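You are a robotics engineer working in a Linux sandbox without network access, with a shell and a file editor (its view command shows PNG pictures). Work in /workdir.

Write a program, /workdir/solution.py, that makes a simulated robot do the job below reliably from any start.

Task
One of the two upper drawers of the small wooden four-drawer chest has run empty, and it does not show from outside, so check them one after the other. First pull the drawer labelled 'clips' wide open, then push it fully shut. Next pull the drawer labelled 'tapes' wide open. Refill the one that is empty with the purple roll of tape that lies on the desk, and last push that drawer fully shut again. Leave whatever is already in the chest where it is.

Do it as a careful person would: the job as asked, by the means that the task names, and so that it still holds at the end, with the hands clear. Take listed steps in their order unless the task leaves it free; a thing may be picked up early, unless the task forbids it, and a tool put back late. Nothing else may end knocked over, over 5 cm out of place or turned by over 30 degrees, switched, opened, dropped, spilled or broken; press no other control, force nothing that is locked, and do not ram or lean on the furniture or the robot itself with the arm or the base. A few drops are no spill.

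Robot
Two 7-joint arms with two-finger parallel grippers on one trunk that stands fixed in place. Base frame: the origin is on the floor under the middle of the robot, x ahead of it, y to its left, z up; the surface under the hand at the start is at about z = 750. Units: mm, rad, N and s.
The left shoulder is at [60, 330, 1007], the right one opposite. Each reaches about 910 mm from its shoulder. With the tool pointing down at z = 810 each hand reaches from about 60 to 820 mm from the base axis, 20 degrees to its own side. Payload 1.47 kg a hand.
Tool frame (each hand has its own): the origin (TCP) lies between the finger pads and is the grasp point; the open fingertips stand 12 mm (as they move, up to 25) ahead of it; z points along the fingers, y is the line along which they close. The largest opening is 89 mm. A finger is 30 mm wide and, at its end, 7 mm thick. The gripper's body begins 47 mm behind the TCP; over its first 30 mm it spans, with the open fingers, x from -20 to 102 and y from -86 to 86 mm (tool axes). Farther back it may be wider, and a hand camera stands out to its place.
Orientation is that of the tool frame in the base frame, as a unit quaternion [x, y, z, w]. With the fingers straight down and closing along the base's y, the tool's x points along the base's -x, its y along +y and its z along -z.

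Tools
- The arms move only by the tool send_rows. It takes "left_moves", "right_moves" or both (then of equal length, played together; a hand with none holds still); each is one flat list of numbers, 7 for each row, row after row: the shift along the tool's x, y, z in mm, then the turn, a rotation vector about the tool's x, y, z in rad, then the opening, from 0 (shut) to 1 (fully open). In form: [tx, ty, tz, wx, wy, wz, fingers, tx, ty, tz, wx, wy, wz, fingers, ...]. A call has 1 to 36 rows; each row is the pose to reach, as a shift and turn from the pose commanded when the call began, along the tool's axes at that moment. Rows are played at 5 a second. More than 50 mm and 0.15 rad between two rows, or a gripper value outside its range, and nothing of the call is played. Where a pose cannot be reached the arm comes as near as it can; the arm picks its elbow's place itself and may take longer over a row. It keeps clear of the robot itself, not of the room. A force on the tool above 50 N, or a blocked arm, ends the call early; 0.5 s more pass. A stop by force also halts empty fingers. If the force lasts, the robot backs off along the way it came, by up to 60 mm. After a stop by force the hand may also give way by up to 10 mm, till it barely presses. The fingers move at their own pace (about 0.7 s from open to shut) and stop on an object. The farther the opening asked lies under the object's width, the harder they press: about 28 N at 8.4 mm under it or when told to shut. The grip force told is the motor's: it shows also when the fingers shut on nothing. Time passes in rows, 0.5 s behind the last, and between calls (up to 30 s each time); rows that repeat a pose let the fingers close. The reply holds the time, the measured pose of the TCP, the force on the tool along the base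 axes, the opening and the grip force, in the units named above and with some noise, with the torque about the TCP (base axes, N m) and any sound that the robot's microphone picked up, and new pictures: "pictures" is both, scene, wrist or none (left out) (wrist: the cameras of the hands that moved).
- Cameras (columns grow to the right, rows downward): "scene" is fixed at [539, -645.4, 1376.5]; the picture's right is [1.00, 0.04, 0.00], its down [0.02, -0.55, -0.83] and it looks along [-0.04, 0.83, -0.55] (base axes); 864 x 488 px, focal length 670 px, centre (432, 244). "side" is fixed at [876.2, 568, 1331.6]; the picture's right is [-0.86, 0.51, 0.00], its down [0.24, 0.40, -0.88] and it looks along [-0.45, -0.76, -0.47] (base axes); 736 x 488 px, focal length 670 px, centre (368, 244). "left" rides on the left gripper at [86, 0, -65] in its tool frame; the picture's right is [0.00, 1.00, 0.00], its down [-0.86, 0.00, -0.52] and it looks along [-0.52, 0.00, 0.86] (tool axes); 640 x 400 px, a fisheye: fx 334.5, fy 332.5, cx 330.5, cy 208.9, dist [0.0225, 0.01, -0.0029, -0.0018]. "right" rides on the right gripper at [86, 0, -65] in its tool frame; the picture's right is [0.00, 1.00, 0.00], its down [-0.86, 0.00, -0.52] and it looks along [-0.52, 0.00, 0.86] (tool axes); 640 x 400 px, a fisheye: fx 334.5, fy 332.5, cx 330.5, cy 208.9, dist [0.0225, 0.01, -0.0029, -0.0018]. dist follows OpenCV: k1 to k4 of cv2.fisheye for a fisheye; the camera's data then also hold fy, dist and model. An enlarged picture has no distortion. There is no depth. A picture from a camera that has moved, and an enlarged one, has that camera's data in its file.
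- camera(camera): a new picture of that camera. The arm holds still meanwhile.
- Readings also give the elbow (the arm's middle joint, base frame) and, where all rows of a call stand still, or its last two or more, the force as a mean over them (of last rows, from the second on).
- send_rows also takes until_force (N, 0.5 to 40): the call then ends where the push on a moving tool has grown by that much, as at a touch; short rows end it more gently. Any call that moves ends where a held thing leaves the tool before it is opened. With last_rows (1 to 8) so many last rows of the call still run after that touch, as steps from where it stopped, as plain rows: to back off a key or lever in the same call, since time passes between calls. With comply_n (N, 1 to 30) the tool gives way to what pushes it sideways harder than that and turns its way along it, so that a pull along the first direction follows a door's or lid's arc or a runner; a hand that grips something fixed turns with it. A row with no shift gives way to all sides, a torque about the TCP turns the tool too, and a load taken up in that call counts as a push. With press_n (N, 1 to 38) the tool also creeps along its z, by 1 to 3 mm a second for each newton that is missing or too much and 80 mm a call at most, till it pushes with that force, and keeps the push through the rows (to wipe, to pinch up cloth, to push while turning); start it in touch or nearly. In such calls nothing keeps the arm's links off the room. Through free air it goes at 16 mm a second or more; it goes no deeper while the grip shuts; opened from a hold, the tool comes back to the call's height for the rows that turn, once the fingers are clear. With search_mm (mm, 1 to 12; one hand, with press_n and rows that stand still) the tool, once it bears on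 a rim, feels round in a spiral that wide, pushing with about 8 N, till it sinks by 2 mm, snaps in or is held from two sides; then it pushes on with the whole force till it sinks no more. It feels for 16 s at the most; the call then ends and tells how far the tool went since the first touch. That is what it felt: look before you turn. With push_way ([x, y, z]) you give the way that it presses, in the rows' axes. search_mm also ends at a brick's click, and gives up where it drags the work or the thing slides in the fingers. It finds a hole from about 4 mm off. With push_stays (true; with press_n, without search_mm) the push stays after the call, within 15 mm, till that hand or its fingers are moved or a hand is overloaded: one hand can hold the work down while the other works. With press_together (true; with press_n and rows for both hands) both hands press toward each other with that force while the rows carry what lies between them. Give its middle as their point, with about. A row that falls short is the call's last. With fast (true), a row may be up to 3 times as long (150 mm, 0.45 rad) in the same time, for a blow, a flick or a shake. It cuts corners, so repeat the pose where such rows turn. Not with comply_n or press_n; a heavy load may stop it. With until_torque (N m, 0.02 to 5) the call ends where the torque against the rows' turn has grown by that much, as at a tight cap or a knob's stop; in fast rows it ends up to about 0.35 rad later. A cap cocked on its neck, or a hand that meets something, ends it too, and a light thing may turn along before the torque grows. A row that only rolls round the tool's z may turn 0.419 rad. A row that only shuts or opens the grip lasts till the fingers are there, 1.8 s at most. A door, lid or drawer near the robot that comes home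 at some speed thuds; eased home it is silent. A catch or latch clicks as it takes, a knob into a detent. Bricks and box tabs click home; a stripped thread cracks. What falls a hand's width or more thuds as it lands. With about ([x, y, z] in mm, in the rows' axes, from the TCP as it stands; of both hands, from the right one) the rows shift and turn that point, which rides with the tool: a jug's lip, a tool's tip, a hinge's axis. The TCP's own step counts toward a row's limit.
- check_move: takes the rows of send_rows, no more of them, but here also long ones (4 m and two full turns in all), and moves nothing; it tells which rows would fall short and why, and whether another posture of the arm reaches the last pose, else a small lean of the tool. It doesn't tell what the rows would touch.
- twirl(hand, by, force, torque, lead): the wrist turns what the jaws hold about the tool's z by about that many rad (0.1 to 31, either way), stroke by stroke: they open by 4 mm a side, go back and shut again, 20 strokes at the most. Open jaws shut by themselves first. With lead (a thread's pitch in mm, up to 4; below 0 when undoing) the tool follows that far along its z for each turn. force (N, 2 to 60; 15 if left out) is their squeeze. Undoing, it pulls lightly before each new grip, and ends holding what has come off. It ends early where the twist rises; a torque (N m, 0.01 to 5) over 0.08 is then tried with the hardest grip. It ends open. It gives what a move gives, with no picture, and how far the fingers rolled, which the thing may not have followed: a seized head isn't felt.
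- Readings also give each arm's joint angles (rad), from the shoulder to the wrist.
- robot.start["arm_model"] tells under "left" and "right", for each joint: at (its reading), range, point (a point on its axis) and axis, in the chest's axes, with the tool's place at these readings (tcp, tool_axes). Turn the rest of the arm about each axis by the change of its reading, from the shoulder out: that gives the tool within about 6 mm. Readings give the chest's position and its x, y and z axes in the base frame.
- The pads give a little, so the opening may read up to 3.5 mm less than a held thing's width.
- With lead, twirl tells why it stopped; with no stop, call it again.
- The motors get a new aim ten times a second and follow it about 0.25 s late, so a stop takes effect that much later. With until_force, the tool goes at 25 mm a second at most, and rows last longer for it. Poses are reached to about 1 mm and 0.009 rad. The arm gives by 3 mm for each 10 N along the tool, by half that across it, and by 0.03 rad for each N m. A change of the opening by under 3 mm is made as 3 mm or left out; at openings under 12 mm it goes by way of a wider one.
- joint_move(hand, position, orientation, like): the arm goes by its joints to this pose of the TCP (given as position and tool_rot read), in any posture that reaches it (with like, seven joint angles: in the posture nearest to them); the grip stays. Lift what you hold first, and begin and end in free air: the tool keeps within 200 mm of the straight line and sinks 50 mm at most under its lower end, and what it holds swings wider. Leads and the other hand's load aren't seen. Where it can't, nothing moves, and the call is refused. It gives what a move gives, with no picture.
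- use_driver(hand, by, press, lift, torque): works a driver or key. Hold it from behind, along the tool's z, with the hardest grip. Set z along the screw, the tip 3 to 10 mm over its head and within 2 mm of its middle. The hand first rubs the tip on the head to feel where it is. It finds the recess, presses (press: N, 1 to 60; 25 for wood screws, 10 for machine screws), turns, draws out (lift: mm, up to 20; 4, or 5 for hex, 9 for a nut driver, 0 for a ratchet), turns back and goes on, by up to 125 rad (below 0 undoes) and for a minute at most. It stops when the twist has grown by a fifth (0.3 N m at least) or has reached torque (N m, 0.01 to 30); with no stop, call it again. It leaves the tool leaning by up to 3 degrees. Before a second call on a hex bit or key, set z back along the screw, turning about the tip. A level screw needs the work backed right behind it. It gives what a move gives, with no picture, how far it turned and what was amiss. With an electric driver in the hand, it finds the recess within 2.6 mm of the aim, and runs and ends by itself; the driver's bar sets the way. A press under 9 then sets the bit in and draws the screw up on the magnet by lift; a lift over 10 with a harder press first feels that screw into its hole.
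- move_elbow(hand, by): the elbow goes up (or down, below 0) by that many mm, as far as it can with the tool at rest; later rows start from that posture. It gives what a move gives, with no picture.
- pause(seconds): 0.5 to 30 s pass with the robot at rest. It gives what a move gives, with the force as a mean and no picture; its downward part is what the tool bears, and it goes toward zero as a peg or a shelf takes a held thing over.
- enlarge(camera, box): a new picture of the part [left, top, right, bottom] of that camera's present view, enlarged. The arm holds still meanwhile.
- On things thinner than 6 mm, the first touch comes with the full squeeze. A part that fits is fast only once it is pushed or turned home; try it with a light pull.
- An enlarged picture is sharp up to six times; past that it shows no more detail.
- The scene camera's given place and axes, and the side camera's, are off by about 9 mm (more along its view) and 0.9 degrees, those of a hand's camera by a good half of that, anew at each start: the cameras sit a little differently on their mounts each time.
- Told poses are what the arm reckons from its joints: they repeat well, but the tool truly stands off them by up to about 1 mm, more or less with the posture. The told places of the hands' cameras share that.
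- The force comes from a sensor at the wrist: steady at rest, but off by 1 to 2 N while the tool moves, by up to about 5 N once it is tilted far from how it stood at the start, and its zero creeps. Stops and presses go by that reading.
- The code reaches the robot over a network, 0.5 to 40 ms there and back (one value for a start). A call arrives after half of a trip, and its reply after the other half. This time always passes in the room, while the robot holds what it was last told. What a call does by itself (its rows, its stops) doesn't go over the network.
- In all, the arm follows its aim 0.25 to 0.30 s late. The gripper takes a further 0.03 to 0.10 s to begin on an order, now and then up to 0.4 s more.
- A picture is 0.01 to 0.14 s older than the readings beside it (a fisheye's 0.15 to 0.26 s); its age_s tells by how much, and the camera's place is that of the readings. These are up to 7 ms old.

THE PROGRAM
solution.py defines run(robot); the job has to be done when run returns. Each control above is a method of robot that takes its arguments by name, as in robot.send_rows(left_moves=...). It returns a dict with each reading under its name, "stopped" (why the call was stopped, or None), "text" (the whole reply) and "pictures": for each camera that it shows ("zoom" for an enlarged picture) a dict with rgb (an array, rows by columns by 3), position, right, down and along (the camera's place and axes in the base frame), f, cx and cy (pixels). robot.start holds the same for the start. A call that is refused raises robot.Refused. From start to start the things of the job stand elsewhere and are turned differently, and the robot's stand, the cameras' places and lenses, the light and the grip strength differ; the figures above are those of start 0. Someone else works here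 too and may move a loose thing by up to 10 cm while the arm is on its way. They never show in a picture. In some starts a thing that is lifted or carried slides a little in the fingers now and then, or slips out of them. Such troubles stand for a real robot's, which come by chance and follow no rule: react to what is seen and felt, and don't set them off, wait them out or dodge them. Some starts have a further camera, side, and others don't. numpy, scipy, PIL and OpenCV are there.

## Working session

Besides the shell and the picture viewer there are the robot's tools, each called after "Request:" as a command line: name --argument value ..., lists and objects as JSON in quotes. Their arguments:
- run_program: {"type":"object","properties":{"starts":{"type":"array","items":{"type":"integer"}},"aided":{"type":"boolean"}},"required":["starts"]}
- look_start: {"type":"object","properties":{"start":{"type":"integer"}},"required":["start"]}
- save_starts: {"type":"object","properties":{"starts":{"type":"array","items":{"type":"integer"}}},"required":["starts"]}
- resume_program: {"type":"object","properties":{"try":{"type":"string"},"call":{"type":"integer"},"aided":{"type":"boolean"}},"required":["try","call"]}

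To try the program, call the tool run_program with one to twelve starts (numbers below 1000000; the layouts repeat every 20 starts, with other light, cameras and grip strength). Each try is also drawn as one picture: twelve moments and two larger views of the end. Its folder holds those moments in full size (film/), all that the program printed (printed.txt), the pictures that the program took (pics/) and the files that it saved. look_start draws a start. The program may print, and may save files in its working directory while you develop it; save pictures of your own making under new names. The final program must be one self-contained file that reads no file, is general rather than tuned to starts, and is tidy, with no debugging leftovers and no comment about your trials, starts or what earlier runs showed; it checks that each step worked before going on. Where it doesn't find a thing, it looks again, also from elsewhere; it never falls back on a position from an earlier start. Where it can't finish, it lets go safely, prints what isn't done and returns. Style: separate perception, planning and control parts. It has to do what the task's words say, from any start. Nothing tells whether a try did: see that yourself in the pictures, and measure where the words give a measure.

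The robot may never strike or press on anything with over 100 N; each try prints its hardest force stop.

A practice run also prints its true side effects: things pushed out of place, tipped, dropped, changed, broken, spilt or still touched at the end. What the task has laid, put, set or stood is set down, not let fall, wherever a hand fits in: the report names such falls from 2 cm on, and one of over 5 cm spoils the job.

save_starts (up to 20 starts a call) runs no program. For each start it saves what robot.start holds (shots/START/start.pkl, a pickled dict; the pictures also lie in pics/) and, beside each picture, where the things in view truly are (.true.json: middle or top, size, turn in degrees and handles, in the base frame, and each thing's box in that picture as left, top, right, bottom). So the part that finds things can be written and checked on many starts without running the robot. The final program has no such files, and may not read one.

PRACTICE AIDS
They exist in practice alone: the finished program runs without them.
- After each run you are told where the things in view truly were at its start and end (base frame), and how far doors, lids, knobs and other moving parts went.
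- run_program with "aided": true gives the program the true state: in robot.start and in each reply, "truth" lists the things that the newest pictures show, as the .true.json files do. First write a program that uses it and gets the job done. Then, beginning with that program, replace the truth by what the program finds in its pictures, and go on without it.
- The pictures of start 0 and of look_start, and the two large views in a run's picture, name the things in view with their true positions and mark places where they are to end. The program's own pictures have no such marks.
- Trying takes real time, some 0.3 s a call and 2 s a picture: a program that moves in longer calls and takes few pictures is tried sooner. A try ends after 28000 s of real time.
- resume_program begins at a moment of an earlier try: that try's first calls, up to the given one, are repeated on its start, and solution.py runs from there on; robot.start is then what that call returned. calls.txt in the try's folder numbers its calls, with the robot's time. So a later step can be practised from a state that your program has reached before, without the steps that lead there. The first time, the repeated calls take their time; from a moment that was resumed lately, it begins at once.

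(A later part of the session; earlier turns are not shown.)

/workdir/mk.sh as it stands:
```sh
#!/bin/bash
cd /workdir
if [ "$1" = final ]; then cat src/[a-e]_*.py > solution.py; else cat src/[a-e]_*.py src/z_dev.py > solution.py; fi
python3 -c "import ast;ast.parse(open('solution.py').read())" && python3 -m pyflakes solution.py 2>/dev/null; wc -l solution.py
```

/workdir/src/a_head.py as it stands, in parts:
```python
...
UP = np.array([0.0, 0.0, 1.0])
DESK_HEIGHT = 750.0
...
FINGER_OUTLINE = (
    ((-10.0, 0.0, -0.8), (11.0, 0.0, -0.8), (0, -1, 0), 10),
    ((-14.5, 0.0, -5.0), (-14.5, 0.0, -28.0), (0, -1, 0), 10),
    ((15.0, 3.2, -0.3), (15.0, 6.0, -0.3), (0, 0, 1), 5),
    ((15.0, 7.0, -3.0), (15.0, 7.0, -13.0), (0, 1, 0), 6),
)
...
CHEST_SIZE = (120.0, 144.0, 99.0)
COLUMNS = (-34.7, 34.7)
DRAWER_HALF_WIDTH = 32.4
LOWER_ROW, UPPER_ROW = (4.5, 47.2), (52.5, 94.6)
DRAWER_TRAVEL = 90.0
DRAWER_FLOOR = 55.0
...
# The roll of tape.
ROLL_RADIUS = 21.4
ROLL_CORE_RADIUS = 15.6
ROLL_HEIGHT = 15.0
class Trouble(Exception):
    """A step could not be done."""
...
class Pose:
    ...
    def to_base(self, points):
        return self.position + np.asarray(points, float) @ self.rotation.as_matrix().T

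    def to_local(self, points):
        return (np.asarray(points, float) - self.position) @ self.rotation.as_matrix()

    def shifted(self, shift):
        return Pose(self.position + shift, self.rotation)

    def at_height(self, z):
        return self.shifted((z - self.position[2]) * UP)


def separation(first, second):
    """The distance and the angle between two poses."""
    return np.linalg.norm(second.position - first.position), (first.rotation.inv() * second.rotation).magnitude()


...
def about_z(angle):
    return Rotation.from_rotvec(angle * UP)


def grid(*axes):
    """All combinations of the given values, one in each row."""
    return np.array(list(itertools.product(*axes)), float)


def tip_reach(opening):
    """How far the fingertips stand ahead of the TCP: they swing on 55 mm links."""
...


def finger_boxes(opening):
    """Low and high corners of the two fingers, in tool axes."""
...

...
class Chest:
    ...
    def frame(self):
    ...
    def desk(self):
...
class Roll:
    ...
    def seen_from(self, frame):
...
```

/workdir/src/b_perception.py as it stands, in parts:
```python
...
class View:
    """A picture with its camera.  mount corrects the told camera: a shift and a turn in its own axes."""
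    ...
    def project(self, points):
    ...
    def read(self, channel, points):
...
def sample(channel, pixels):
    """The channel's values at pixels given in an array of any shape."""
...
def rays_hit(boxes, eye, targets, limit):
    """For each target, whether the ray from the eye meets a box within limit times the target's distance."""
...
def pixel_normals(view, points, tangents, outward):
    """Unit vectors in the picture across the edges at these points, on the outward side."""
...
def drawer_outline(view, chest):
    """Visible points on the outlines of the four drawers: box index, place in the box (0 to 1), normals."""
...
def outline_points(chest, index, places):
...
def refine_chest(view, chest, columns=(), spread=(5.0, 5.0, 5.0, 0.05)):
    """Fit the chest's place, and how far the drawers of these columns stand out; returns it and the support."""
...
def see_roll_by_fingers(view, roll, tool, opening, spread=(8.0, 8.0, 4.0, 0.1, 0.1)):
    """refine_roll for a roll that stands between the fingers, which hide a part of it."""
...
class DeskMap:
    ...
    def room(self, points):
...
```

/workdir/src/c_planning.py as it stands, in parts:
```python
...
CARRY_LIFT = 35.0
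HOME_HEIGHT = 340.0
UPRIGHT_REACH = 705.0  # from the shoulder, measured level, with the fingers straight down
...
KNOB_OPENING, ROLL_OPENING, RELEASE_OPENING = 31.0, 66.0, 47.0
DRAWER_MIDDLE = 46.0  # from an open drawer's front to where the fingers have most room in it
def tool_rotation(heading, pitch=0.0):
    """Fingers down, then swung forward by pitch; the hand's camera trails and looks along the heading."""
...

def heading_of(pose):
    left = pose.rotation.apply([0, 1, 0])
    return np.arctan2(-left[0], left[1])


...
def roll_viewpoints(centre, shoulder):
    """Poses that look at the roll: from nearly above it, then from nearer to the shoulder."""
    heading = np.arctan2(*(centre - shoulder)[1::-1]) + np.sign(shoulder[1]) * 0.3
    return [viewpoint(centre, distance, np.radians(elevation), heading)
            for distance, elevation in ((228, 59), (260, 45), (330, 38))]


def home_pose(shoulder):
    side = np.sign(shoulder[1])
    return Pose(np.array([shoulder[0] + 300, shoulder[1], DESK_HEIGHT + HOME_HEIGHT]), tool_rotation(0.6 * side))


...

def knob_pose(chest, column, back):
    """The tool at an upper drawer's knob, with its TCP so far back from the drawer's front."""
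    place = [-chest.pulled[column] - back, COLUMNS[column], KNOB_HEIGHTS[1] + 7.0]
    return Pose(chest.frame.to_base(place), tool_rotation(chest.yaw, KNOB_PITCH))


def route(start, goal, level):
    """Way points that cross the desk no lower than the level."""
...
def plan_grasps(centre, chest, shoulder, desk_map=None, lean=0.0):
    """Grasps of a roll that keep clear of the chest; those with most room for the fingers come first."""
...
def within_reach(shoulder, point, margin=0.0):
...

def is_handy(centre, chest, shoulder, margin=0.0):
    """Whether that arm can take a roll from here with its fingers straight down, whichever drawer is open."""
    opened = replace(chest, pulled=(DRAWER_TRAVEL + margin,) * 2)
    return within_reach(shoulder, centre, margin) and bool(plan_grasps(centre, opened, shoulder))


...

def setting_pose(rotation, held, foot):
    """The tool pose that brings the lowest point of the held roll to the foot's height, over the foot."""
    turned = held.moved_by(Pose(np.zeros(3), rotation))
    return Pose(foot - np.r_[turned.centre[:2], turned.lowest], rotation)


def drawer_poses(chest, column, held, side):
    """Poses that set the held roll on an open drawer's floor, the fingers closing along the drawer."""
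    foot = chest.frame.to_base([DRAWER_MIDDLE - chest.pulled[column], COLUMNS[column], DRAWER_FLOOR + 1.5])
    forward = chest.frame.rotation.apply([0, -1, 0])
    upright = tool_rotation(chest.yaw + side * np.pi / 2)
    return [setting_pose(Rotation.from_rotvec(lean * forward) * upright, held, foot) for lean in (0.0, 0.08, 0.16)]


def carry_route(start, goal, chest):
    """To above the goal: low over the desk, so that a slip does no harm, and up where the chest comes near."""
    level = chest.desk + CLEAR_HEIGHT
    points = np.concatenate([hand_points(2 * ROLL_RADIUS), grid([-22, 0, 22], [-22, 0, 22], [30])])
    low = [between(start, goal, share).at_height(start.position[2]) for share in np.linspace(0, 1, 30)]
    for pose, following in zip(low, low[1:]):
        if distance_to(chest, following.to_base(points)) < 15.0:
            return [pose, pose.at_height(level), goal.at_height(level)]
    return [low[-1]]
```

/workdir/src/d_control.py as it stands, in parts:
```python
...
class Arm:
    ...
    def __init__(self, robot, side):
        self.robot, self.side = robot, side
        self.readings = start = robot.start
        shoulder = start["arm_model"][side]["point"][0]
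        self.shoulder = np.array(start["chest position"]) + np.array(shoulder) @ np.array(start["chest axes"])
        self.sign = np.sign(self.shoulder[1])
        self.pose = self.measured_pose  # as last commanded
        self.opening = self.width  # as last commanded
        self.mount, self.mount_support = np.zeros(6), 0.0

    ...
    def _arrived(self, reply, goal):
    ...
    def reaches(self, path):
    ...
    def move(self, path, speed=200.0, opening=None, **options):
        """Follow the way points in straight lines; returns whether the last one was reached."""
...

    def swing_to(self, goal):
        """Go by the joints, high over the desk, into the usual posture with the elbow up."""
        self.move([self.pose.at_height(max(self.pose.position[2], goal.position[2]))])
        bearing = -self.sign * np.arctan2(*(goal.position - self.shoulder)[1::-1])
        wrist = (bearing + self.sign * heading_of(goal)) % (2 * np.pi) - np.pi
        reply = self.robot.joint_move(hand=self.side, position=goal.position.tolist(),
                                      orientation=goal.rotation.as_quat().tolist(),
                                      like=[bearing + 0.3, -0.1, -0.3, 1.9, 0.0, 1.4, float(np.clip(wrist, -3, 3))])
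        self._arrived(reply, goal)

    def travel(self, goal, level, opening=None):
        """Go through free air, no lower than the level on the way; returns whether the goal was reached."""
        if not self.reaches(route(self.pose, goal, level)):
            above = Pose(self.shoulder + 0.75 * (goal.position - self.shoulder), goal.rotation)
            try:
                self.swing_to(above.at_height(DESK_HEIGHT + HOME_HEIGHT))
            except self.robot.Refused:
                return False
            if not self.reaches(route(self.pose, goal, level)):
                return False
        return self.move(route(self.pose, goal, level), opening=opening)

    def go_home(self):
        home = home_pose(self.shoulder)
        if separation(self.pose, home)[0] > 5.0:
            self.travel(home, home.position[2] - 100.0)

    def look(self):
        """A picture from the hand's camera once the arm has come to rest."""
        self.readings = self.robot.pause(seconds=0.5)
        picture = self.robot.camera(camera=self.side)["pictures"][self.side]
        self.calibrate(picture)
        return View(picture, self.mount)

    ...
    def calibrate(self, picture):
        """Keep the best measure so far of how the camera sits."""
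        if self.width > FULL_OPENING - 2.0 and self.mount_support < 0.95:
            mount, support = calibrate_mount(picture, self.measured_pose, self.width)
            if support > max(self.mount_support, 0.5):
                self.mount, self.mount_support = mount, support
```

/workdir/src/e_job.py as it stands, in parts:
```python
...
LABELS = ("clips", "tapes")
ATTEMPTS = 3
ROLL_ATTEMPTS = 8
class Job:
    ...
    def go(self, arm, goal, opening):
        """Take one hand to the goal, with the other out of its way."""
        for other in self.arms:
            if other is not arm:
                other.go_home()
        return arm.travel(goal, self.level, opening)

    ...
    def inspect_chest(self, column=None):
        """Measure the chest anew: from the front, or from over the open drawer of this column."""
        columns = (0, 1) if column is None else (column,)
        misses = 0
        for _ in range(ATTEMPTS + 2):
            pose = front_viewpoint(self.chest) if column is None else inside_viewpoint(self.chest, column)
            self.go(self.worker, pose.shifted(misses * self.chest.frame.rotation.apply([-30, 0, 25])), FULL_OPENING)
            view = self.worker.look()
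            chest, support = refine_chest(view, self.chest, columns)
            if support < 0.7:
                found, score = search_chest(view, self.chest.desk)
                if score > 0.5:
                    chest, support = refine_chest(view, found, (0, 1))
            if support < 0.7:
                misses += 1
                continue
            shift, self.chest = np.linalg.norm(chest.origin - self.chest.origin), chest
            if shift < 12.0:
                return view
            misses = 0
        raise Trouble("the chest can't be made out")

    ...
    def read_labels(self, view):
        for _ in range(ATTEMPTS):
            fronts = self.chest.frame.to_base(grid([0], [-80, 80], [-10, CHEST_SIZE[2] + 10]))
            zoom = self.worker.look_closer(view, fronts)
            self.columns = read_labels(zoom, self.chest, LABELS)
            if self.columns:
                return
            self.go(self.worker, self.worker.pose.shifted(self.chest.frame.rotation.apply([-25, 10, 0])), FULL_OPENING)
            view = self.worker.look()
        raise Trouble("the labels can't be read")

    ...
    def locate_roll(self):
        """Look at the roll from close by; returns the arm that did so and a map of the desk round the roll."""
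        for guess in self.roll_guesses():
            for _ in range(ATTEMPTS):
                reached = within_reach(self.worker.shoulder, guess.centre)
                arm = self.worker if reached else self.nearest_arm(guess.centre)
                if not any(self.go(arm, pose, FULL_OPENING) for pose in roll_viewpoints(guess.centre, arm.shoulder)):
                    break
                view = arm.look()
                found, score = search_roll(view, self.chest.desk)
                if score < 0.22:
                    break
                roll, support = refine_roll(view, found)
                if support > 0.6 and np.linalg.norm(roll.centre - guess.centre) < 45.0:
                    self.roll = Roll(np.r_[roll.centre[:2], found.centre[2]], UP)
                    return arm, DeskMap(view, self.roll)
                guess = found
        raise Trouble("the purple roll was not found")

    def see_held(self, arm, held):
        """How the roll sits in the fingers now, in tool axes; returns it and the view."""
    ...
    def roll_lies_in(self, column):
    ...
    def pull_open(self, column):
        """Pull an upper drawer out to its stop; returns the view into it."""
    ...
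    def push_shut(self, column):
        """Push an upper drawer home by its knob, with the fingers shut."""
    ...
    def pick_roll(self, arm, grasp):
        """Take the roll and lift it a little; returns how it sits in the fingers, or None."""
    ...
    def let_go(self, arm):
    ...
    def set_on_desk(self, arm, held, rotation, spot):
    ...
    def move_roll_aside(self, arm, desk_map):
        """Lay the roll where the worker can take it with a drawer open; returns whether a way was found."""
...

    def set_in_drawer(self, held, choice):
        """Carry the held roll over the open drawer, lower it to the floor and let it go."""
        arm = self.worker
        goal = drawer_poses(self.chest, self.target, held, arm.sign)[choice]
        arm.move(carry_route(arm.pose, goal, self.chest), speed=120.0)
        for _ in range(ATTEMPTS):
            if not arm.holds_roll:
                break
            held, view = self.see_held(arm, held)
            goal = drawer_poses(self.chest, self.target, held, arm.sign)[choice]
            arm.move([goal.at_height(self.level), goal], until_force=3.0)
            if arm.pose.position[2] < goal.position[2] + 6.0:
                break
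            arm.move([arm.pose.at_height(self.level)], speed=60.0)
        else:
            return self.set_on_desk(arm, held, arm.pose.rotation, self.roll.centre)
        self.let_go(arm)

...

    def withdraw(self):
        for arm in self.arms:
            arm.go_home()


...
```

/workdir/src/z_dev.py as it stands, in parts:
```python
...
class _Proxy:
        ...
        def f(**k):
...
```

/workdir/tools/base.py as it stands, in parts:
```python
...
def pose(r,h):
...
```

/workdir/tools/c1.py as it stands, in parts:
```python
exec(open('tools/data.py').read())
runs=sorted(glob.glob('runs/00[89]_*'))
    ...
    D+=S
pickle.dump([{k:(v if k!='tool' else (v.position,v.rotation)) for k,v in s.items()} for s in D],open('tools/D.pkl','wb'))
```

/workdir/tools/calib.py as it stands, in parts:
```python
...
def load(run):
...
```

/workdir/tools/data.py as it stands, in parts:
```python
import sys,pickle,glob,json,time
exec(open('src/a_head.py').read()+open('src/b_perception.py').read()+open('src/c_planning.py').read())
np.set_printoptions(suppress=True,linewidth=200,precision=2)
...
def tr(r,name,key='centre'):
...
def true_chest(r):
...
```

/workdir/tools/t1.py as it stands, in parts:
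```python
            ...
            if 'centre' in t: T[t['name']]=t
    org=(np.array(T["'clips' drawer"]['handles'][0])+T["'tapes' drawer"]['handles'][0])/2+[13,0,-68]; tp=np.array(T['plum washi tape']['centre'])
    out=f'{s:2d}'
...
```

```bash
cd /workdir; cat > tools/c2.py <<'E'
exec(open('tools/data.py').read())
from scipy.sparse import lil_matrix
D=pickle.load(open('tools/D.pkl','rb'))
for s in D: s['tool']=Pose(*s['tool'])
def edges(channel,pixels,normals,least,reach=2.5):
    steps=np.arange(-reach-3,reach+3.01,0.25)
    prof=sample(channel,pixels[:,None]+steps[:,None]*normals[:,None])
    sl=4*gaussian_filter1d(prof,3.0,axis=1,order=1)*(np.abs(steps)<=reach)
    k=sl.argmax(1); return pixels+steps[k,None]*normals,(sl.max(1)>least)&(np.abs(steps[k])<reach)
def fpoints(opening,O=FINGER_OUTLINE):
    P,T,U=[],[],[]
    for sign,(a,b,out,n) in itertools.product((-1,1),O):
        m=np.array([1,sign,1]); P.append((np.linspace(a,b,n)+[0,opening/2,tip_reach(opening)])*m); T.append(np.tile(np.subtract(b,a)*m/10,(n,1))); U.append(np.tile(out*m,(n,1)))
    return map(np.concatenate,(P,T,U))
obs=[]; keys={}
cnt={}
for s in D:
    if s['kind']=='enlarge': continue
    key=(s['run'],s['side']); v=View(s['picture'],s['mount'])
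    if s['side']!='right': continue
    keys.setdefault(key,(len(keys),s['mount']))
    def quota(k,n):
        cnt[key,k]=cnt.get((key,k),0)+1; return cnt[key,k]<=n
    if s['width']>87 and quota('f',3):
        P,T,U=fpoints(s['width']); P=s['tool'].to_base(P); n=pixel_normals(v,P,s['tool'].rotation.apply(T),s['tool'].rotation.apply(U))
        e,ok=edges(v.light/np.float32(np.median(v.light)),v.project(P),n,0.04); obs.append(dict(t='f',s=s,key=key,e=e,n=n,ok=ok))
    fn=[f[0] for f in s.get('fns',[])]
    if 'refine_chest' in fn and quota('c',6):
        T=true_chest(s['reply']); c,sup=refine_chest(v,T,(0,1) if max(T.pulled)<1 else (int(np.argmax(T.pulled)),))
        idx,pl,n=drawer_outline(v,c); e,ok=edges(v.warmth,v.project(outline_points(c,idx,pl)),n,0.03)
        obs.append(dict(t='c',s=s,key=key,e=e,n=n,ok=ok,idx=idx,pl=pl,T=T))
    if 'refine_roll' in fn and tr(s['reply'],'plum washi tape') and quota('r',5):
        t=tr(s['reply'],'plum washi tape'); c=np.array(t['centre']);
        if t['tilt']>1: continue
        if abs(c[2]-758)<1: c[2]=757.5
        if abs(c[2]-813)<1: continue
        r,sup=see_roll_by_fingers(v,Roll(c,UP),s['tool'],s['width'],(8,8,4,0.001,0.001))
        if sup<0.3: continue
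        ang=np.linspace(0,2*np.pi,60,endpoint=False); rad=np.stack([np.cos(ang),np.sin(ang),0*ang],1)
        wall=rad@(v.position-r.centre)>ROLL_RADIUS
        kind=np.r_[np.where(wall,1,0),np.where(wall,3,2)]; rad2=np.r_[rad,rad]
        P=r.centre+rad2*np.where(kind<2,ROLL_RADIUS,ROLL_CORE_RADIUS)[:,None]+np.where(kind==1,-7.5,7.5)[:,None]*UP
        inw=np.r_[-rad,rad]; n=pixel_normals(v,P,np.cross(inw,UP),inw)
        e,ok=edges(v.purple,v.project(P),n,0.012,4.0)
        ok&=~rays_hit(finger_boxes(s['width'])+np.array([[-1.],[1.]]),s['tool'].to_local(v.position),s['tool'].to_local(P),np.inf)
        obs.append(dict(t='r',s=s,key=key,e=e,n=n,ok=ok,kind=kind,rad=rad2,c=c))
print(len(obs),[sum(o['t']==t for o in obs) for t in 'fcr'])
names='col hw lo0 lo1 up0 up1 front biasc  r0 r1 r2 r3 biasr  fy0 fz0 fx1 fz2 fy3 fx3 biasf'.split()
g0=np.array([34.7,32.4,*LOWER_ROW,*UPPER_ROW,0,0, 21.4,21.4,15.6,15.6,0, 0,-0.8,-14.5,-0.3,7.0,15,0])
gs=np.array([2,2,2,2,2,2,0.5,0.01, 2,2,2,2,0.01, 1,2,2,2,2,1,0.01])
nk=len(keys); ng=len(g0)
def unpack(x): return dict(zip(names,x[:ng])),x[ng:ng+6*nk].reshape(-1,6),x[ng+6*nk:].reshape(-1,4)
def model(o,g,M,off):
    v=View(o['s']['picture'],M[keys[o['key']][0]])
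    if o['t']=='f':
        O=(((-10,g['fy0'],g['fz0']),(11,g['fy0'],g['fz0']),(0,-1,0),10),((g['fx1'],g['fy0'],-5),(g['fx1'],g['fy0'],-28),(0,-1,0),10),((g['fx3'],3.2,g['fz2']),(g['fx3'],6,g['fz2']),(0,0,1),5),((g['fx3'],g['fy3'],-3),(g['fx3'],g['fy3'],-13),(0,1,0),6))
        P=o['s']['tool'].to_base(next(fpoints(o['s']['width'],O))); b=g['biasf']
    elif o['t']=='c':
        rows=[(g['up0'],g['up1'])]*2+[(g['lo0'],g['lo1'])]*2
        B=np.array([[[-out-g['front'],y-g['hw'],r[0]],[-g['front'],y+g['hw'],r[1]]] for out,y,r in zip(o['T'].pulled+(0,0),(-g['col'],g['col'])*2,rows)])[o['idx']]
        P=Pose(o['T'].origin+off[:3],about_z(off[3]/100)).to_base(B[:,0]+o['pl']*(B[:,1]-B[:,0])); b=g['biasc']
    else:
        R=np.array([g['r0'],g['r1'],g['r2'],g['r3']])[o['kind']]
        P=o['c']+off[:3]+o['rad']*R[:,None]+np.where(o['kind']==1,-7.5,7.5)[:,None]*UP; b=g['biasr']
    return np.sum((v.project(P)-o['e'])*o['n'],1)+b
def res(x):
    g,M,F=unpack(x)
    return np.concatenate([(model(o,g,M,f)*o['ok'])*0.5 for o,f in zip(obs,F)]+[(x[:ng]-g0)/gs,(M/[6,6,6,.007,.007,.007]).ravel(),(F/0.4).ravel()])
x0=np.r_[g0,np.ravel([m for _,m in keys.values()]),np.zeros(4*len(obs))]
N=len(res(x0)); Sp=lil_matrix((N,len(x0))); i=0
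for j,o in enumerate(obs):
    n=len(o['ok']); Sp[i:i+n,:ng]=1; k=ng+6*keys[o['key']][0]; Sp[i:i+n,k:k+6]=1; k=ng+6*nk+4*j; Sp[i:i+n,k:k+4]=1; i+=n
for j in range(len(x0)): Sp[i+j,j]=1
sol=least_squares(res,x0,jac_sparsity=Sp,loss='soft_l1',f_scale=0.5,x_scale='jac',max_nfev=60)
g,M,F=unpack(sol.x); print({k:round(float(v),2) for k,v in g.items()})
for (k,(j,m)) in keys.items(): print(k,M[j,:3],M[j,3:]*1000,'was',m[:3],m[3:]*1000)
for t in 'fcr':
    r=np.concatenate([model(o,g,M,f)[o['ok']] for o,f in zip(obs,F) if o['t']==t]); print(t,'med abs',np.median(abs(r)).round(2),'ok',np.mean(np.concatenate([o['ok'] for o in obs if o['t']==t])).round(2),'off',np.mean([f for o,f in zip(obs,F) if o['t']==t],0))
R=np.array([np.where(o['ok'],model(o,g,M,f),np.nan) for o,f in zip(obs,F) if o['t']=='f']); print(np.nanmedian(R,0).round(1))
for k in range(4):
    print('roll kind',k,np.mean(np.concatenate([o['ok'][o['kind']==k] for o in obs if o['t']=='r'])).round(2),np.median(np.abs(np.concatenate([model(o,g,M,f)[o['ok']&(o['kind']==k)] for o,f in zip(obs,F) if o['t']=='r']))).round(2))
E
python3 tools/c2.py 2>&1 | tail -30
```

```text
89 [21, 40, 28]
{'col': 34.3, 'hw': 31.46, 'lo0': 4.95, 'lo1': 45.56, 'up0': 52.32, 'up1': 92.35, 'front': 0.45, 'biasc': 0.6, 'r0': 21.61, 'r1': 21.4, 'r2': 16.7, 'r3': 16.15, 'biasr': 0.0, 'fy0': -0.01, 'fz0': -0.85, 'fx1': -14.51, 'fz2': -1.07, 'fy3': 7.43, 'fx3': 15.05, 'biasf': 0.0}
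('runs/008_start0', 'right') [ 0.45 -0.89  3.45] [ 4.57 -8.66  2.54] was [-0.83 -1.53  3.99] [-0.89 -0.22 -0.67]
('runs/009_start12', 'right') [-1.01  1.32 -7.54] [ 5.42  6.24 -3.76] was [-0.26  0.57 -6.83] [-0.49  0.12 -3.26]
('runs/009_start14', 'right') [ 5.24  0.46 -6.4 ] [ -4.77  -0.07 -12.56] was [ 5.07  0.69 -6.06] [ -0.66  -0.17 -14.44]
('runs/009_start18', 'right') [-4.34 -0.49  0.46] [-5.12 11.62  5.98] was [-2.97 -0.1   0.85] [-0.56  0.71  7.78]
('runs/009_start3', 'right') [ -4.48   2.31 -10.12] [ 4.35  4.79 -5.03] was [-3.83  1.77 -9.72] [-0.47  0.01 -4.5 ]
('runs/009_start7', 'right') [-1.42 -1.99 -9.51] [-7.26 -6.94  1.03] was [-2.43 -1.32 -9.51] [-0.76 -0.45 -1.16]
('runs/009_start9', 'right') [-6.04 -3.05 10.96] [-6.61 -0.84 -0.72] was [-5.96 -2.96 10.92] [-1.25 -0.02 -1.74]
f med abs 0.37 ok 0.94 off [0. 0. 0. 0.]
c med abs 0.26 ok 1.0 off [ 0.01 -0.08  0.03  0.22]
r med abs 0.43 ok 0.97 off [-0.   -0.28 -0.17  0.  ]
[ 0.1  0.1 -0.1 -0.1 -0.2 -0.3 -0.3 -0.1 -0.1 -0.1  0.  -0.1 -0.   0.1 -0.  -0.  -0.  -0.1 -0.1  0.  -0.3 -0.1 -0.2 -0.2 -0.3  0.   0.  -0.1 -0.1  0.1  0.   0.1  0.1  0.1  0.1  0.1  0.  -0.1 -0.1
 -0.1 -0.1 -0.  -0.  -0.1  0.1  0.  -0.1 -0.1 -0.2  0.   0.   0.2  0.2  0.2  0.2  0.2  0.1  0.1  0.   0.1  0.1 -0.1]
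roll kind 0 0.92 0.27
roll kind 1 0.98 0.46
roll kind 2 0.99 0.26
roll kind 3 0.99 1.59
```

```bash
cd /workdir; ls runs/008_start0/pics | grep png | tr '\n' ' '; python3 - <<'E'
import cv2,glob,numpy as np
fs=sorted(glob.glob('/workdir/runs/008_start0/pics/*right.png'))
ims=[cv2.imread(f) for f in fs]
sel=[ims[i] for i in (2,5,6,7,8,9)]
sel=[cv2.resize(i[90:400,130:530],None,fx=1.2,fy=1.2,interpolation=cv2.INTER_CUBIC) for i in sel]
cv2.imwrite('/workdir/view/a.jpg',np.vstack([np.hstack(sel[:3]),np.hstack(sel[3:])]))
E
```

```text
000_left.png 000_right.png 000_scene.png 000_side.png 007_right.png 008_zoom.png 021_right.png 033_right.png 046_right.png 051_right.png 058_right.png 066_right.png 074_right.png 085_right.png 
```

View /workdir/view/a.jpg

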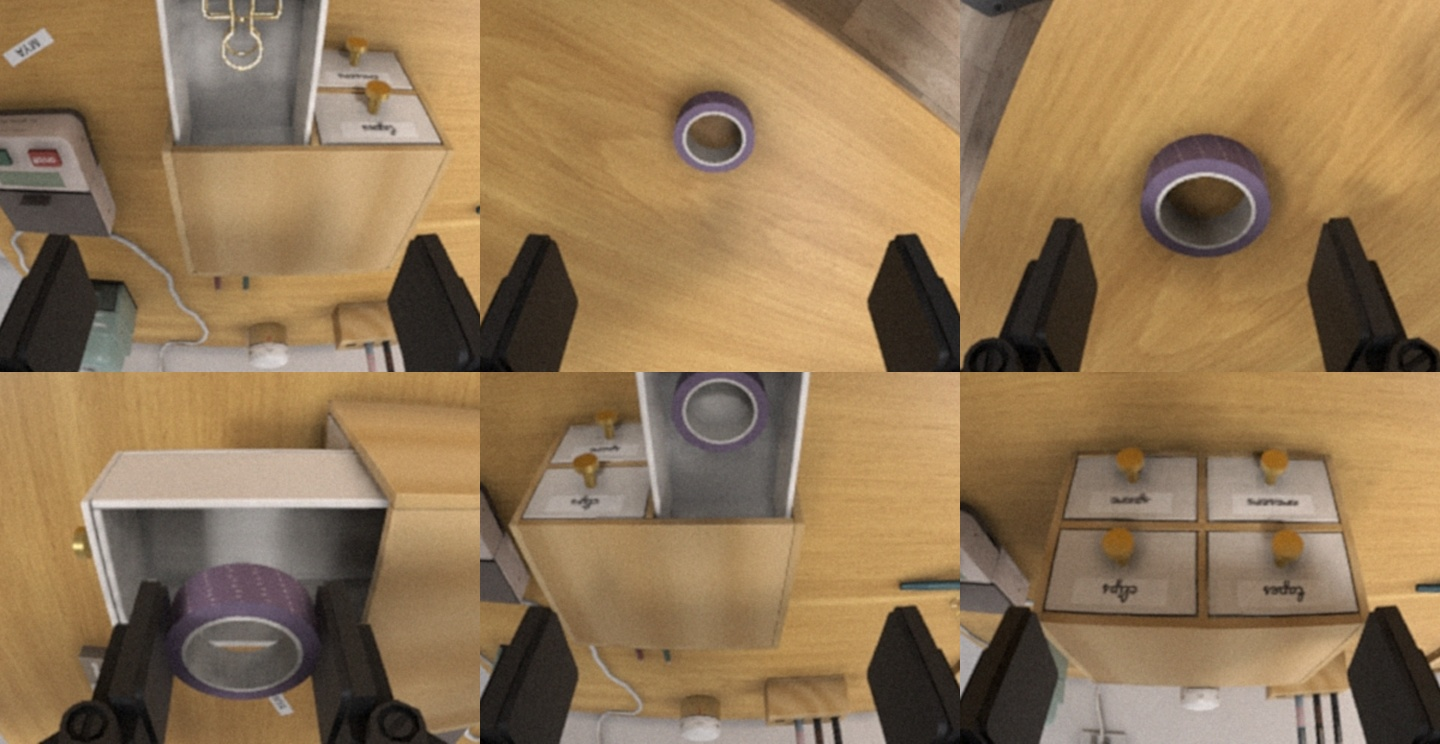

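```bash
cd /workdir; python3 - <<'E'
p='src/a_head.py'; s=open(p).read()
s=s.replace("((15.0, 3.2, -0.3), (15.0, 6.0, -0.3), (0, 0, 1), 5),","((15.0, 3.2, -1.0), (15.0, 6.0, -1.0), (0, 0, 1), 5),")
s=s.replace("((15.0, 7.0, -3.0), (15.0, 7.0, -13.0), (0, 1, 0), 6),","((15.0, 7.4, -3.0), (15.0, 7.4, -13.0), (0, 1, 0), 6),")
s=s.replace("ROLL_CORE_RADIUS = 15.6","ROLL_CORE_RADIUS = 16.8").replace("ROLL_RADIUS = 21.4","ROLL_RADIUS = 21.5")
s=s.replace("COLUMNS = (-34.7, 34.7)","COLUMNS = (-34.3, 34.3)").replace("DRAWER_HALF_WIDTH = 32.4","DRAWER_HALF_WIDTH = 31.8").replace("(4.5, 47.2), (52.5, 94.6)","(4.5, 46.0), (52.0, 92.8)")
open(p,'w').write(s)
p='tools/c2.py'; s=open(p).read()
s=s.replace("-o['e'])*o['n'],1)+b","-o['e'])*o['n'],1)")
s=s.replace("[34.7,32.4,*LOWER_ROW,*UPPER_ROW,0,0, 21.4,21.4,15.6,15.6,0, 0,-0.8,-14.5,-0.3,7.0,15,0]","[34.3,31.8,*LOWER_ROW,*UPPER_ROW,0,0, 21.5,21.5,16.8,16.8,0, 0,-0.8,-14.5,-1.0,7.4,15,0]")
s=s.replace("-out-g['front']","-out").replace("[-g['front'],","[0,")
open(p,'w').write(s)
E
python3 tools/c1.py | grep right | cut -c1-120; python3 tools/c2.py 2>&1 | tail -30
```

```text
runs/008_start0 right 8 [0.97 0.92 0.92 0.94 0.97 0.97 0.97 0.97] [-0.84 -1.34  3.69] [0.28 0.14 0.28] [-0.27 -0.46 -0.6
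runs/009_start12 right 8 [0.98 0.98 1.   0.95 0.97 1.   1.   1.  ] [-0.26  0.75 -7.14] [0.27 0.23 0.16] [ 0.03  0.14 -4.
runs/009_start14 right 8 [1.   0.85 0.95 0.97 0.89 1.   0.97 1.  ] [ 5.16  0.9  -6.37] [0.18 0.27 0.17] [ -0.22  -0.49 -
runs/009_start18 right 8 [1.   0.97 0.92 0.98 1.   1.   1.   0.97] [-3.05  0.1   0.45] [0.12 0.22 0.24] [0.13 0.84 6.88]
runs/009_start3 right 8 [1.   1.   0.97 0.92 0.98 1.   0.97 1.  ] [ -3.93   2.03 -10.  ] [0.21 0.16 0.31] [ 0.07  0.04 -
runs/009_start7 right 8 [1.   0.98 0.95 0.98 1.   1.   1.   0.97] [-2.46 -1.12 -9.77] [0.17 0.18 0.16] [-0.37 -0.67 -1.5
runs/009_start9 right 8 [0.89 0.82 0.82 0.9  0.87 0.9  0.9  0.9 ] [-6.11 -2.86 10.67] [0.21 0.43 0.25] [-0.8   0.16 -2.2
89 [21, 40, 28]
{'col': 34.24, 'hw': 31.71, 'lo0': 4.48, 'lo1': 46.03, 'up0': 51.86, 'up1': 92.63, 'front': 0.0, 'biasc': 0.0, 'r0': 21.6, 'r1': 21.12, 'r2': 16.75, 'r3': 16.58, 'biasr': 0.0, 'fy0': -0.37, 'fz0': -0.95, 'fx1': -14.36, 'fz2': -1.38, 'fy3': 6.89, 'fx3': 15.15, 'biasf': 0.0}
('runs/008_start0', 'right') [ 0.51 -0.58  4.17] [ 4.64 -9.18  2.74] was [-0.79 -1.35  3.7 ] [-0.29 -0.48 -0.68]
('runs/009_start12', 'right') [-0.99  1.55 -6.73] [ 5.01  6.19 -3.81] was [-0.3   0.79 -7.15] [ 0.03  0.14 -4.06]
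('runs/009_start14', 'right') [ 5.2   1.25 -5.54] [ -1.16   0.08 -12.3 ] was [ 5.12  0.91 -6.36] [ -0.2   -0.42 -14.47]
('runs/009_start18', 'right') [-4.25 -0.08  1.2 ] [-4.23 11.21  6.17] was [-3.06  0.11  0.48] [0.15 0.76 6.82]
('runs/009_start3', 'right') [-4.33  2.8  -9.31] [ 5.97  4.22 -4.53] was [ -3.9    1.98 -10.04] [ 0.1   0.05 -5.06]
('runs/009_start7', 'right') [-1.41 -1.65 -8.69] [-7.06 -6.87  1.28] was [-2.38 -1.1  -9.79] [-0.35 -0.63 -1.1 ]
('runs/009_start9', 'right') [-6.06 -2.75 11.6 ] [-6.88 -0.57 -0.76] was [-6.07 -2.66 10.8 ] [-0.8   0.14 -2.35]
f med abs 0.36 ok 0.96 off [0. 0. 0. 0.]
c med abs 0.31 ok 1.0 off [-0.03 -0.08  0.04  0.17]
r med abs 0.28 ok 0.91 off [ 0.02 -0.2  -0.13  0.  ]
[ 0.   0.1 -0.  -0.2 -0.2 -0.4 -0.2 -0.1 -0.  -0.2  0.1 -0.  -0.1 -0.1  0.1  0.1 -0.1 -0.   0.1 -0.1 -0.2 -0.3 -0.3 -0.2 -0.2  0.   0.1 -0.1 -0.   0.   0.1 -0.   0.1  0.1  0.2  0.2  0.1 -0.1  0.1
  0.  -0.2  0.  -0.   0.1  0.   0.  -0.1  0.1 -0.2  0.1 -0.1  0.2  0.2  0.2  0.1  0.2  0.1  0.1  0.1  0.1  0.1 -0.1]
roll kind 0 0.92 0.26
roll kind 1 0.98 0.35
roll kind 2 0.98 0.24
roll kind 3 0.75 0.33
```

```bash
cd /workdir; python3 - <<'E'
p='src/a_head.py'; s=open(p).read()
s=s.replace("((15.0, 3.2, -1.0), (15.0, 6.0, -1.0), (0, 0, 1), 5),","((15.0, 3.2, -1.3), (15.0, 6.0, -1.3), (0, 0, 1), 5),")
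s=s.replace("((15.0, 7.4, -3.0), (15.0, 7.4, -13.0), (0, 1, 0), 6),","((15.0, 7.2, -3.0), (15.0, 7.2, -13.0), (0, 1, 0), 6),")
s=s.replace("ROLL_CORE_RADIUS = 16.8","ROLL_CORE_RADIUS = 16.7").replace("ROLL_RADIUS = 21.5","ROLL_RADIUS = 21.4")
s=s.replace("DRAWER_HALF_WIDTH = 31.8","DRAWER_HALF_WIDTH = 31.7").replace("(4.5, 46.0), (52.0, 92.8)","(4.5, 46.0), (51.9, 92.6)")
open(p,'w').write(s)
E
python3 tools/c1.py >/dev/null; cat > tools/c3.py <<'E'
exec(open('tools/data.py').read())
D=pickle.load(open('tools/D.pkl','rb'))
E={}
for s in D:
    s['tool']=Pose(*s['tool'])
    if s['kind']!='camera': continue
    v=View(s['picture'],s['mount']); fn=[f[0] for f in s['fns']]
    if 'refine_chest' in fn:
        T=true_chest(s['reply']); op=max(T.pulled)>1
        c,sup=refine_chest(v,T,(int(np.argmax(T.pulled)),) if op else (0,1))
        E.setdefault('open' if op else 'front',[]).append([*(c.origin-T.origin),np.degrees(c.yaw),*(np.array(c.pulled)-T.pulled),sup])
    t=tr(s['reply'],'plum washi tape')
    if 'refine_roll' in fn and t:
        c=np.array(t['centre']); 
        if abs(c[2]-758)<1: c[2]=757.5
        k='desk' if s['width']>87 and c[2]<770 else 'drawer' if s['width']>87 else 'pre' if s['width']>55 else 'held'
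        if k=='pre' and np.linalg.norm(s['tool'].position-c)>60: continue
        r,sup=see_roll_by_fingers(v,Roll(c+[1,-1,1],UP),s['tool'],s['width'],(6,6,6,.3,.3) if k=='held' else (8,8,4,.1,.1))
        E.setdefault(k,[]).append([*(r.centre-c),np.degrees(r.tilt),sup])
for k,e in E.items():
    e=np.array(e); print(k,len(e),'mean',e.mean(0),'std',e.std(0),'max',abs(e).max(0),'minsup',e[:,-1].min().round(2))
E
python3 tools/c3.py
```

```text
front 20 mean [-1.02 -0.39  0.31  0.08  0.03  0.13  0.96] std [0.62 0.93 0.58 0.41 0.07 0.17 0.02] max [1.98 2.48 1.24 0.87 0.3  0.47 0.99] minsup 0.91
open 20 mean [-0.02 -0.1   0.27  0.26  0.12  0.23  0.97] std [0.74 0.8  0.55 0.3  0.18 0.22 0.03] max [1.19 1.81 1.14 0.79 0.59 0.7  1.  ] minsup 0.91
desk 29 mean [ 0.09 -0.42  0.85  3.42  0.94] std [1.   0.57 1.34 2.56 0.04] max [1.72 1.92 4.71 8.81 0.98] minsup 0.82
pre 22 mean [0.18 0.06 0.2  2.3  0.92] std [0.91 0.63 1.13 2.18 0.07] max [1.61 1.47 2.68 5.39 0.99] minsup 0.79
held 22 mean [ 0.44  0.46 -0.82  1.11  0.88] std [1.01 1.13 0.87 1.35 0.11] max [1.92 2.81 2.01 4.61 1.  ] minsup 0.6
drawer 6 mean [ 0.16 -0.14 -0.88  1.49  0.94] std [0.91 0.57 0.35 0.66 0.04] max [1.44 1.37 1.59 2.36 1.  ] minsup 0.88
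```

```bash
cd /workdir; python3 - <<'E'
p='src/c_planning.py'; s=open(p).read()
a=s.index('def home_pose'); b=s.index('def knob_pose')
s=s[:a]+'''def high_pose(shoulder, ahead, inward, turn, pitch=0.0):
    """A pose high over the desk, given from the shoulder; inward and turn are mirrored for the two arms."""
    side = np.sign(shoulder[1])
    position = [shoulder[0] + ahead, shoulder[1] - side * inward, DESK_HEIGHT + SWING_HEIGHT]
    return Pose(np.array(position), tool_rotation(side * turn, pitch))


def rest_pose(shoulder):
    return high_pose(shoulder, 240, -230, 1.4)


def survey_poses(shoulder):
    """Poses from which one hand's camera sees its share of the desk."""
    return [high_pose(shoulder, *place) for place in ((380, 190, 0.0), (520, 150, 0.0, 0.1), (460, 0, 0.6))]


def usual_posture(shoulder, pose):
    """Joint angles near which the arm has its elbow up and room to turn its wrist outward."""
    side = np.sign(shoulder[1])
    inward = -side * bearing(shoulder, pose.position)
    wrist = (inward + side * heading_of(pose)) % (2 * np.pi) - np.pi
    return [inward + 0.3, -0.1, -0.3, 1.9, 0.0, 1.4, wrist]


'''+s[b:]
s=s.replace('HOME_HEIGHT = 340.0','SWING_HEIGHT = 340.0')
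s=s.replace('''def heading_of(pose):''','''def bearing(start, end):
    return np.arctan2(end[1] - start[1], end[0] - start[0])


def heading_of(pose):''')
s=s.replace("np.arctan2(*(centre - shoulder)[1::-1])","bearing(shoulder, centre)")
a=s.index('def is_handy'); b=s.index('def setting_pose')
s=s[:a]+'''def is_handy(centre, chest, shoulder, margin):
    """Whether that arm can take a roll from here with its fingers straight down, whichever drawer is open."""
    opened = replace(chest, pulled=(DRAWER_TRAVEL + margin,) * 2)
    return within_reach(shoulder, centre, 2 * margin) and bool(plan_grasps(centre, opened, shoulder))


def plan_parking(roll, chest, desk_map, carrier, worker):
    """Other free places on the desk, nearest first, where the carrier can leave the roll handy for the worker."""
    shifts = grid(*[np.arange(-300, 301, 20.0)] * 2, [0])
    lengths = np.linalg.norm(shifts, axis=1)
    for spot in roll.centre + shifts[np.argsort(lengths)][np.sort(lengths) > 50.0]:
        if desk_map.room(spot) > ROLL_OPENING / 2 + 16 and within_reach(carrier, spot, 20.0) \\
                and is_handy(spot, chest, worker, 45.0):
            yield spot


'''+s[b:]
a=s.index('def drawer_poses'); b=s.index('def carry_route')
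s=s[:a]+'''def drawer_pose(chest, column, held, side, lean):
    """The pose that sets the held roll on an open drawer's floor, the fingers closing along the drawer."""
    foot = chest.frame.to_base([DRAWER_MIDDLE - chest.pulled[column], COLUMNS[column], DRAWER_FLOOR + 1.5])
    leaning = Rotation.from_rotvec(chest.frame.rotation.apply([0, -lean, 0]))
    return setting_pose(leaning * tool_rotation(chest.yaw + side * np.pi / 2), held, foot)


'''+s[b:]
open(p,'w').write(s)

p='src/d_control.py'; s=open(p).read()
a=s.index('    def swing_to'); b=s.index('    def look(self)')
s=s[:a]+'''    def swing_to(self, goal):
        """Rise to the height of the goal, then go there by the joints, into the usual posture."""
        if self.pose.position[2] < goal.position[2] - 60.0:
            drawn_in = Pose(self.shoulder + 0.8 * (self.pose.position - self.shoulder), self.pose.rotation)
            self.move([self.pose.shifted(40.0 * UP), drawn_in.at_height(goal.position[2])])
        try:
            reply = self.robot.joint_move(hand=self.side, position=goal.position.tolist(),
                                          orientation=goal.rotation.as_quat().tolist(),
                                          like=np.clip(usual_posture(self.shoulder, goal), -3.0, 3.0).tolist())
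        except self.robot.Refused:
            return self.move([goal])
        return self._arrived(reply, goal)

    def travel(self, goal, level, opening):
        """Go through free air, no lower than the level on the way; returns whether the goal was reached."""
        if not (self.at_work and self.reaches(route(self.pose, goal, level))):
            self.at_work = True
            nearer = Pose(self.shoulder + 0.7 * (goal.position - self.shoulder), goal.rotation)
            self.swing_to(nearer.at_height(DESK_HEIGHT + SWING_HEIGHT))
            if not self.reaches(route(self.pose, goal, level)):
                return False
        return self.move(route(self.pose, goal, level), opening=opening)

    def rest(self):
        """Wait to the side, clear of the desk and of the other arm."""
        self.at_work = False
        if separation(self.pose, rest_pose(self.shoulder))[0] > 10.0:
            self.swing_to(rest_pose(self.shoulder))

'''+s[b:]
s=s.replace('''        self.mount, self.mount_support''','''        self.at_work = False
        self.mount, self.mount_support''',1)
s=s.replace("self.mount_support < 0.95","self.mount_support < 0.85")
open(p,'w').write(s)

p='src/e_job.py'; s=open(p).read()
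s=s.replace('go_home()','rest()')
a=s.index('    def set_in_drawer'); b=s.index('    def withdraw')
s=s[:a]+'''    def plan_delivery(self, desk_map):
        """A grasp from which the worker gets the roll into the open drawer, and the lean it needs there."""
        arm = self.worker
        for grasp in plan_grasps(self.roll.centre, self.chest, arm.shoulder, desk_map):
            fetching = route(arm.pose, grasp, self.level)
            for lean in (0.0, 0.08, 0.16) if arm.reaches(fetching) else ():
                goal = drawer_pose(self.chest, self.target, self.roll.seen_from(grasp), arm.sign, lean)
                if arm.reaches(fetching + route(grasp, goal, self.level)):
                    return grasp, lean
        return None

    def deliver(self, grasp, lean):
        """Take the roll, lower it to the open drawer's floor and let it go; returns whether it lies there."""
        arm = self.worker
        held = self.pick_roll(arm, grasp)
        if held is None:
            return False
        goal = drawer_pose(self.chest, self.target, held, arm.sign, lean)
        arm.move(carry_route(arm.pose, goal, self.chest), speed=120.0)
        for _ in range(ATTEMPTS):
            if not arm.holds_roll:
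                break
            held, view = self.see_held(arm, held)
            refine_chest(view, self.chest)
            goal = drawer_pose(self.chest, self.target, held, arm.sign, lean)
            arm.move([goal.at_height(self.level), goal], until_force=3.0)
            if arm.pose.position[2] < goal.position[2] + 6.0:
                break
            arm.move([arm.pose.at_height(self.level)], speed=60.0)
        else:
            self.set_on_desk(arm, held, grasp.rotation, self.roll.centre)
        self.let_go(arm)
        return self.roll_lies_in(self.target)

    def refill(self):
        first, second = LABELS
        if not any(self.empty.values()):
            raise Trouble("neither drawer looks empty")
        self.target = self.columns[second if self.empty[second] else first]
        if not self.empty[second]:
            self.push_shut(self.columns[second])
            self.pull_open(self.target)
        for _ in range(ROLL_ATTEMPTS):
            arm, desk_map = self.locate_roll()
            plan = self.plan_delivery(desk_map) if arm is self.worker else None
            if plan:
                if self.deliver(*plan):
                    return
            elif not self.move_roll_aside(arm, desk_map):
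                self.push_shut(self.target)
                self.move_roll_aside(*self.locate_roll())
                self.inspect_chest()
                self.pull_open(self.target)
        raise Trouble("the roll doesn't get into the drawer")

'''+s[b:]
a=s.index("        for _ in range(ATTEMPTS):\n            if is_handy"); b=s.index('    def plan_delivery')
s=s[:a]+'''        if is_handy(roll.centre, self.chest, self.worker.shoulder, 10.0):
            return
        for _ in range(ATTEMPTS):
            arm, desk_map = self.locate_roll()
            if is_handy(self.roll.centre, self.chest, self.worker.shoulder, 10.0):
                break
            if not self.move_roll_aside(arm, desk_map) or is_handy(self.roll.centre, self.chest, self.worker.shoulder, 10.0):
                break
        self.inspect_chest()

'''+s[b:]
open(p,'w').write(s)
E
./mk.sh
```

```text
1231 solution.py
```

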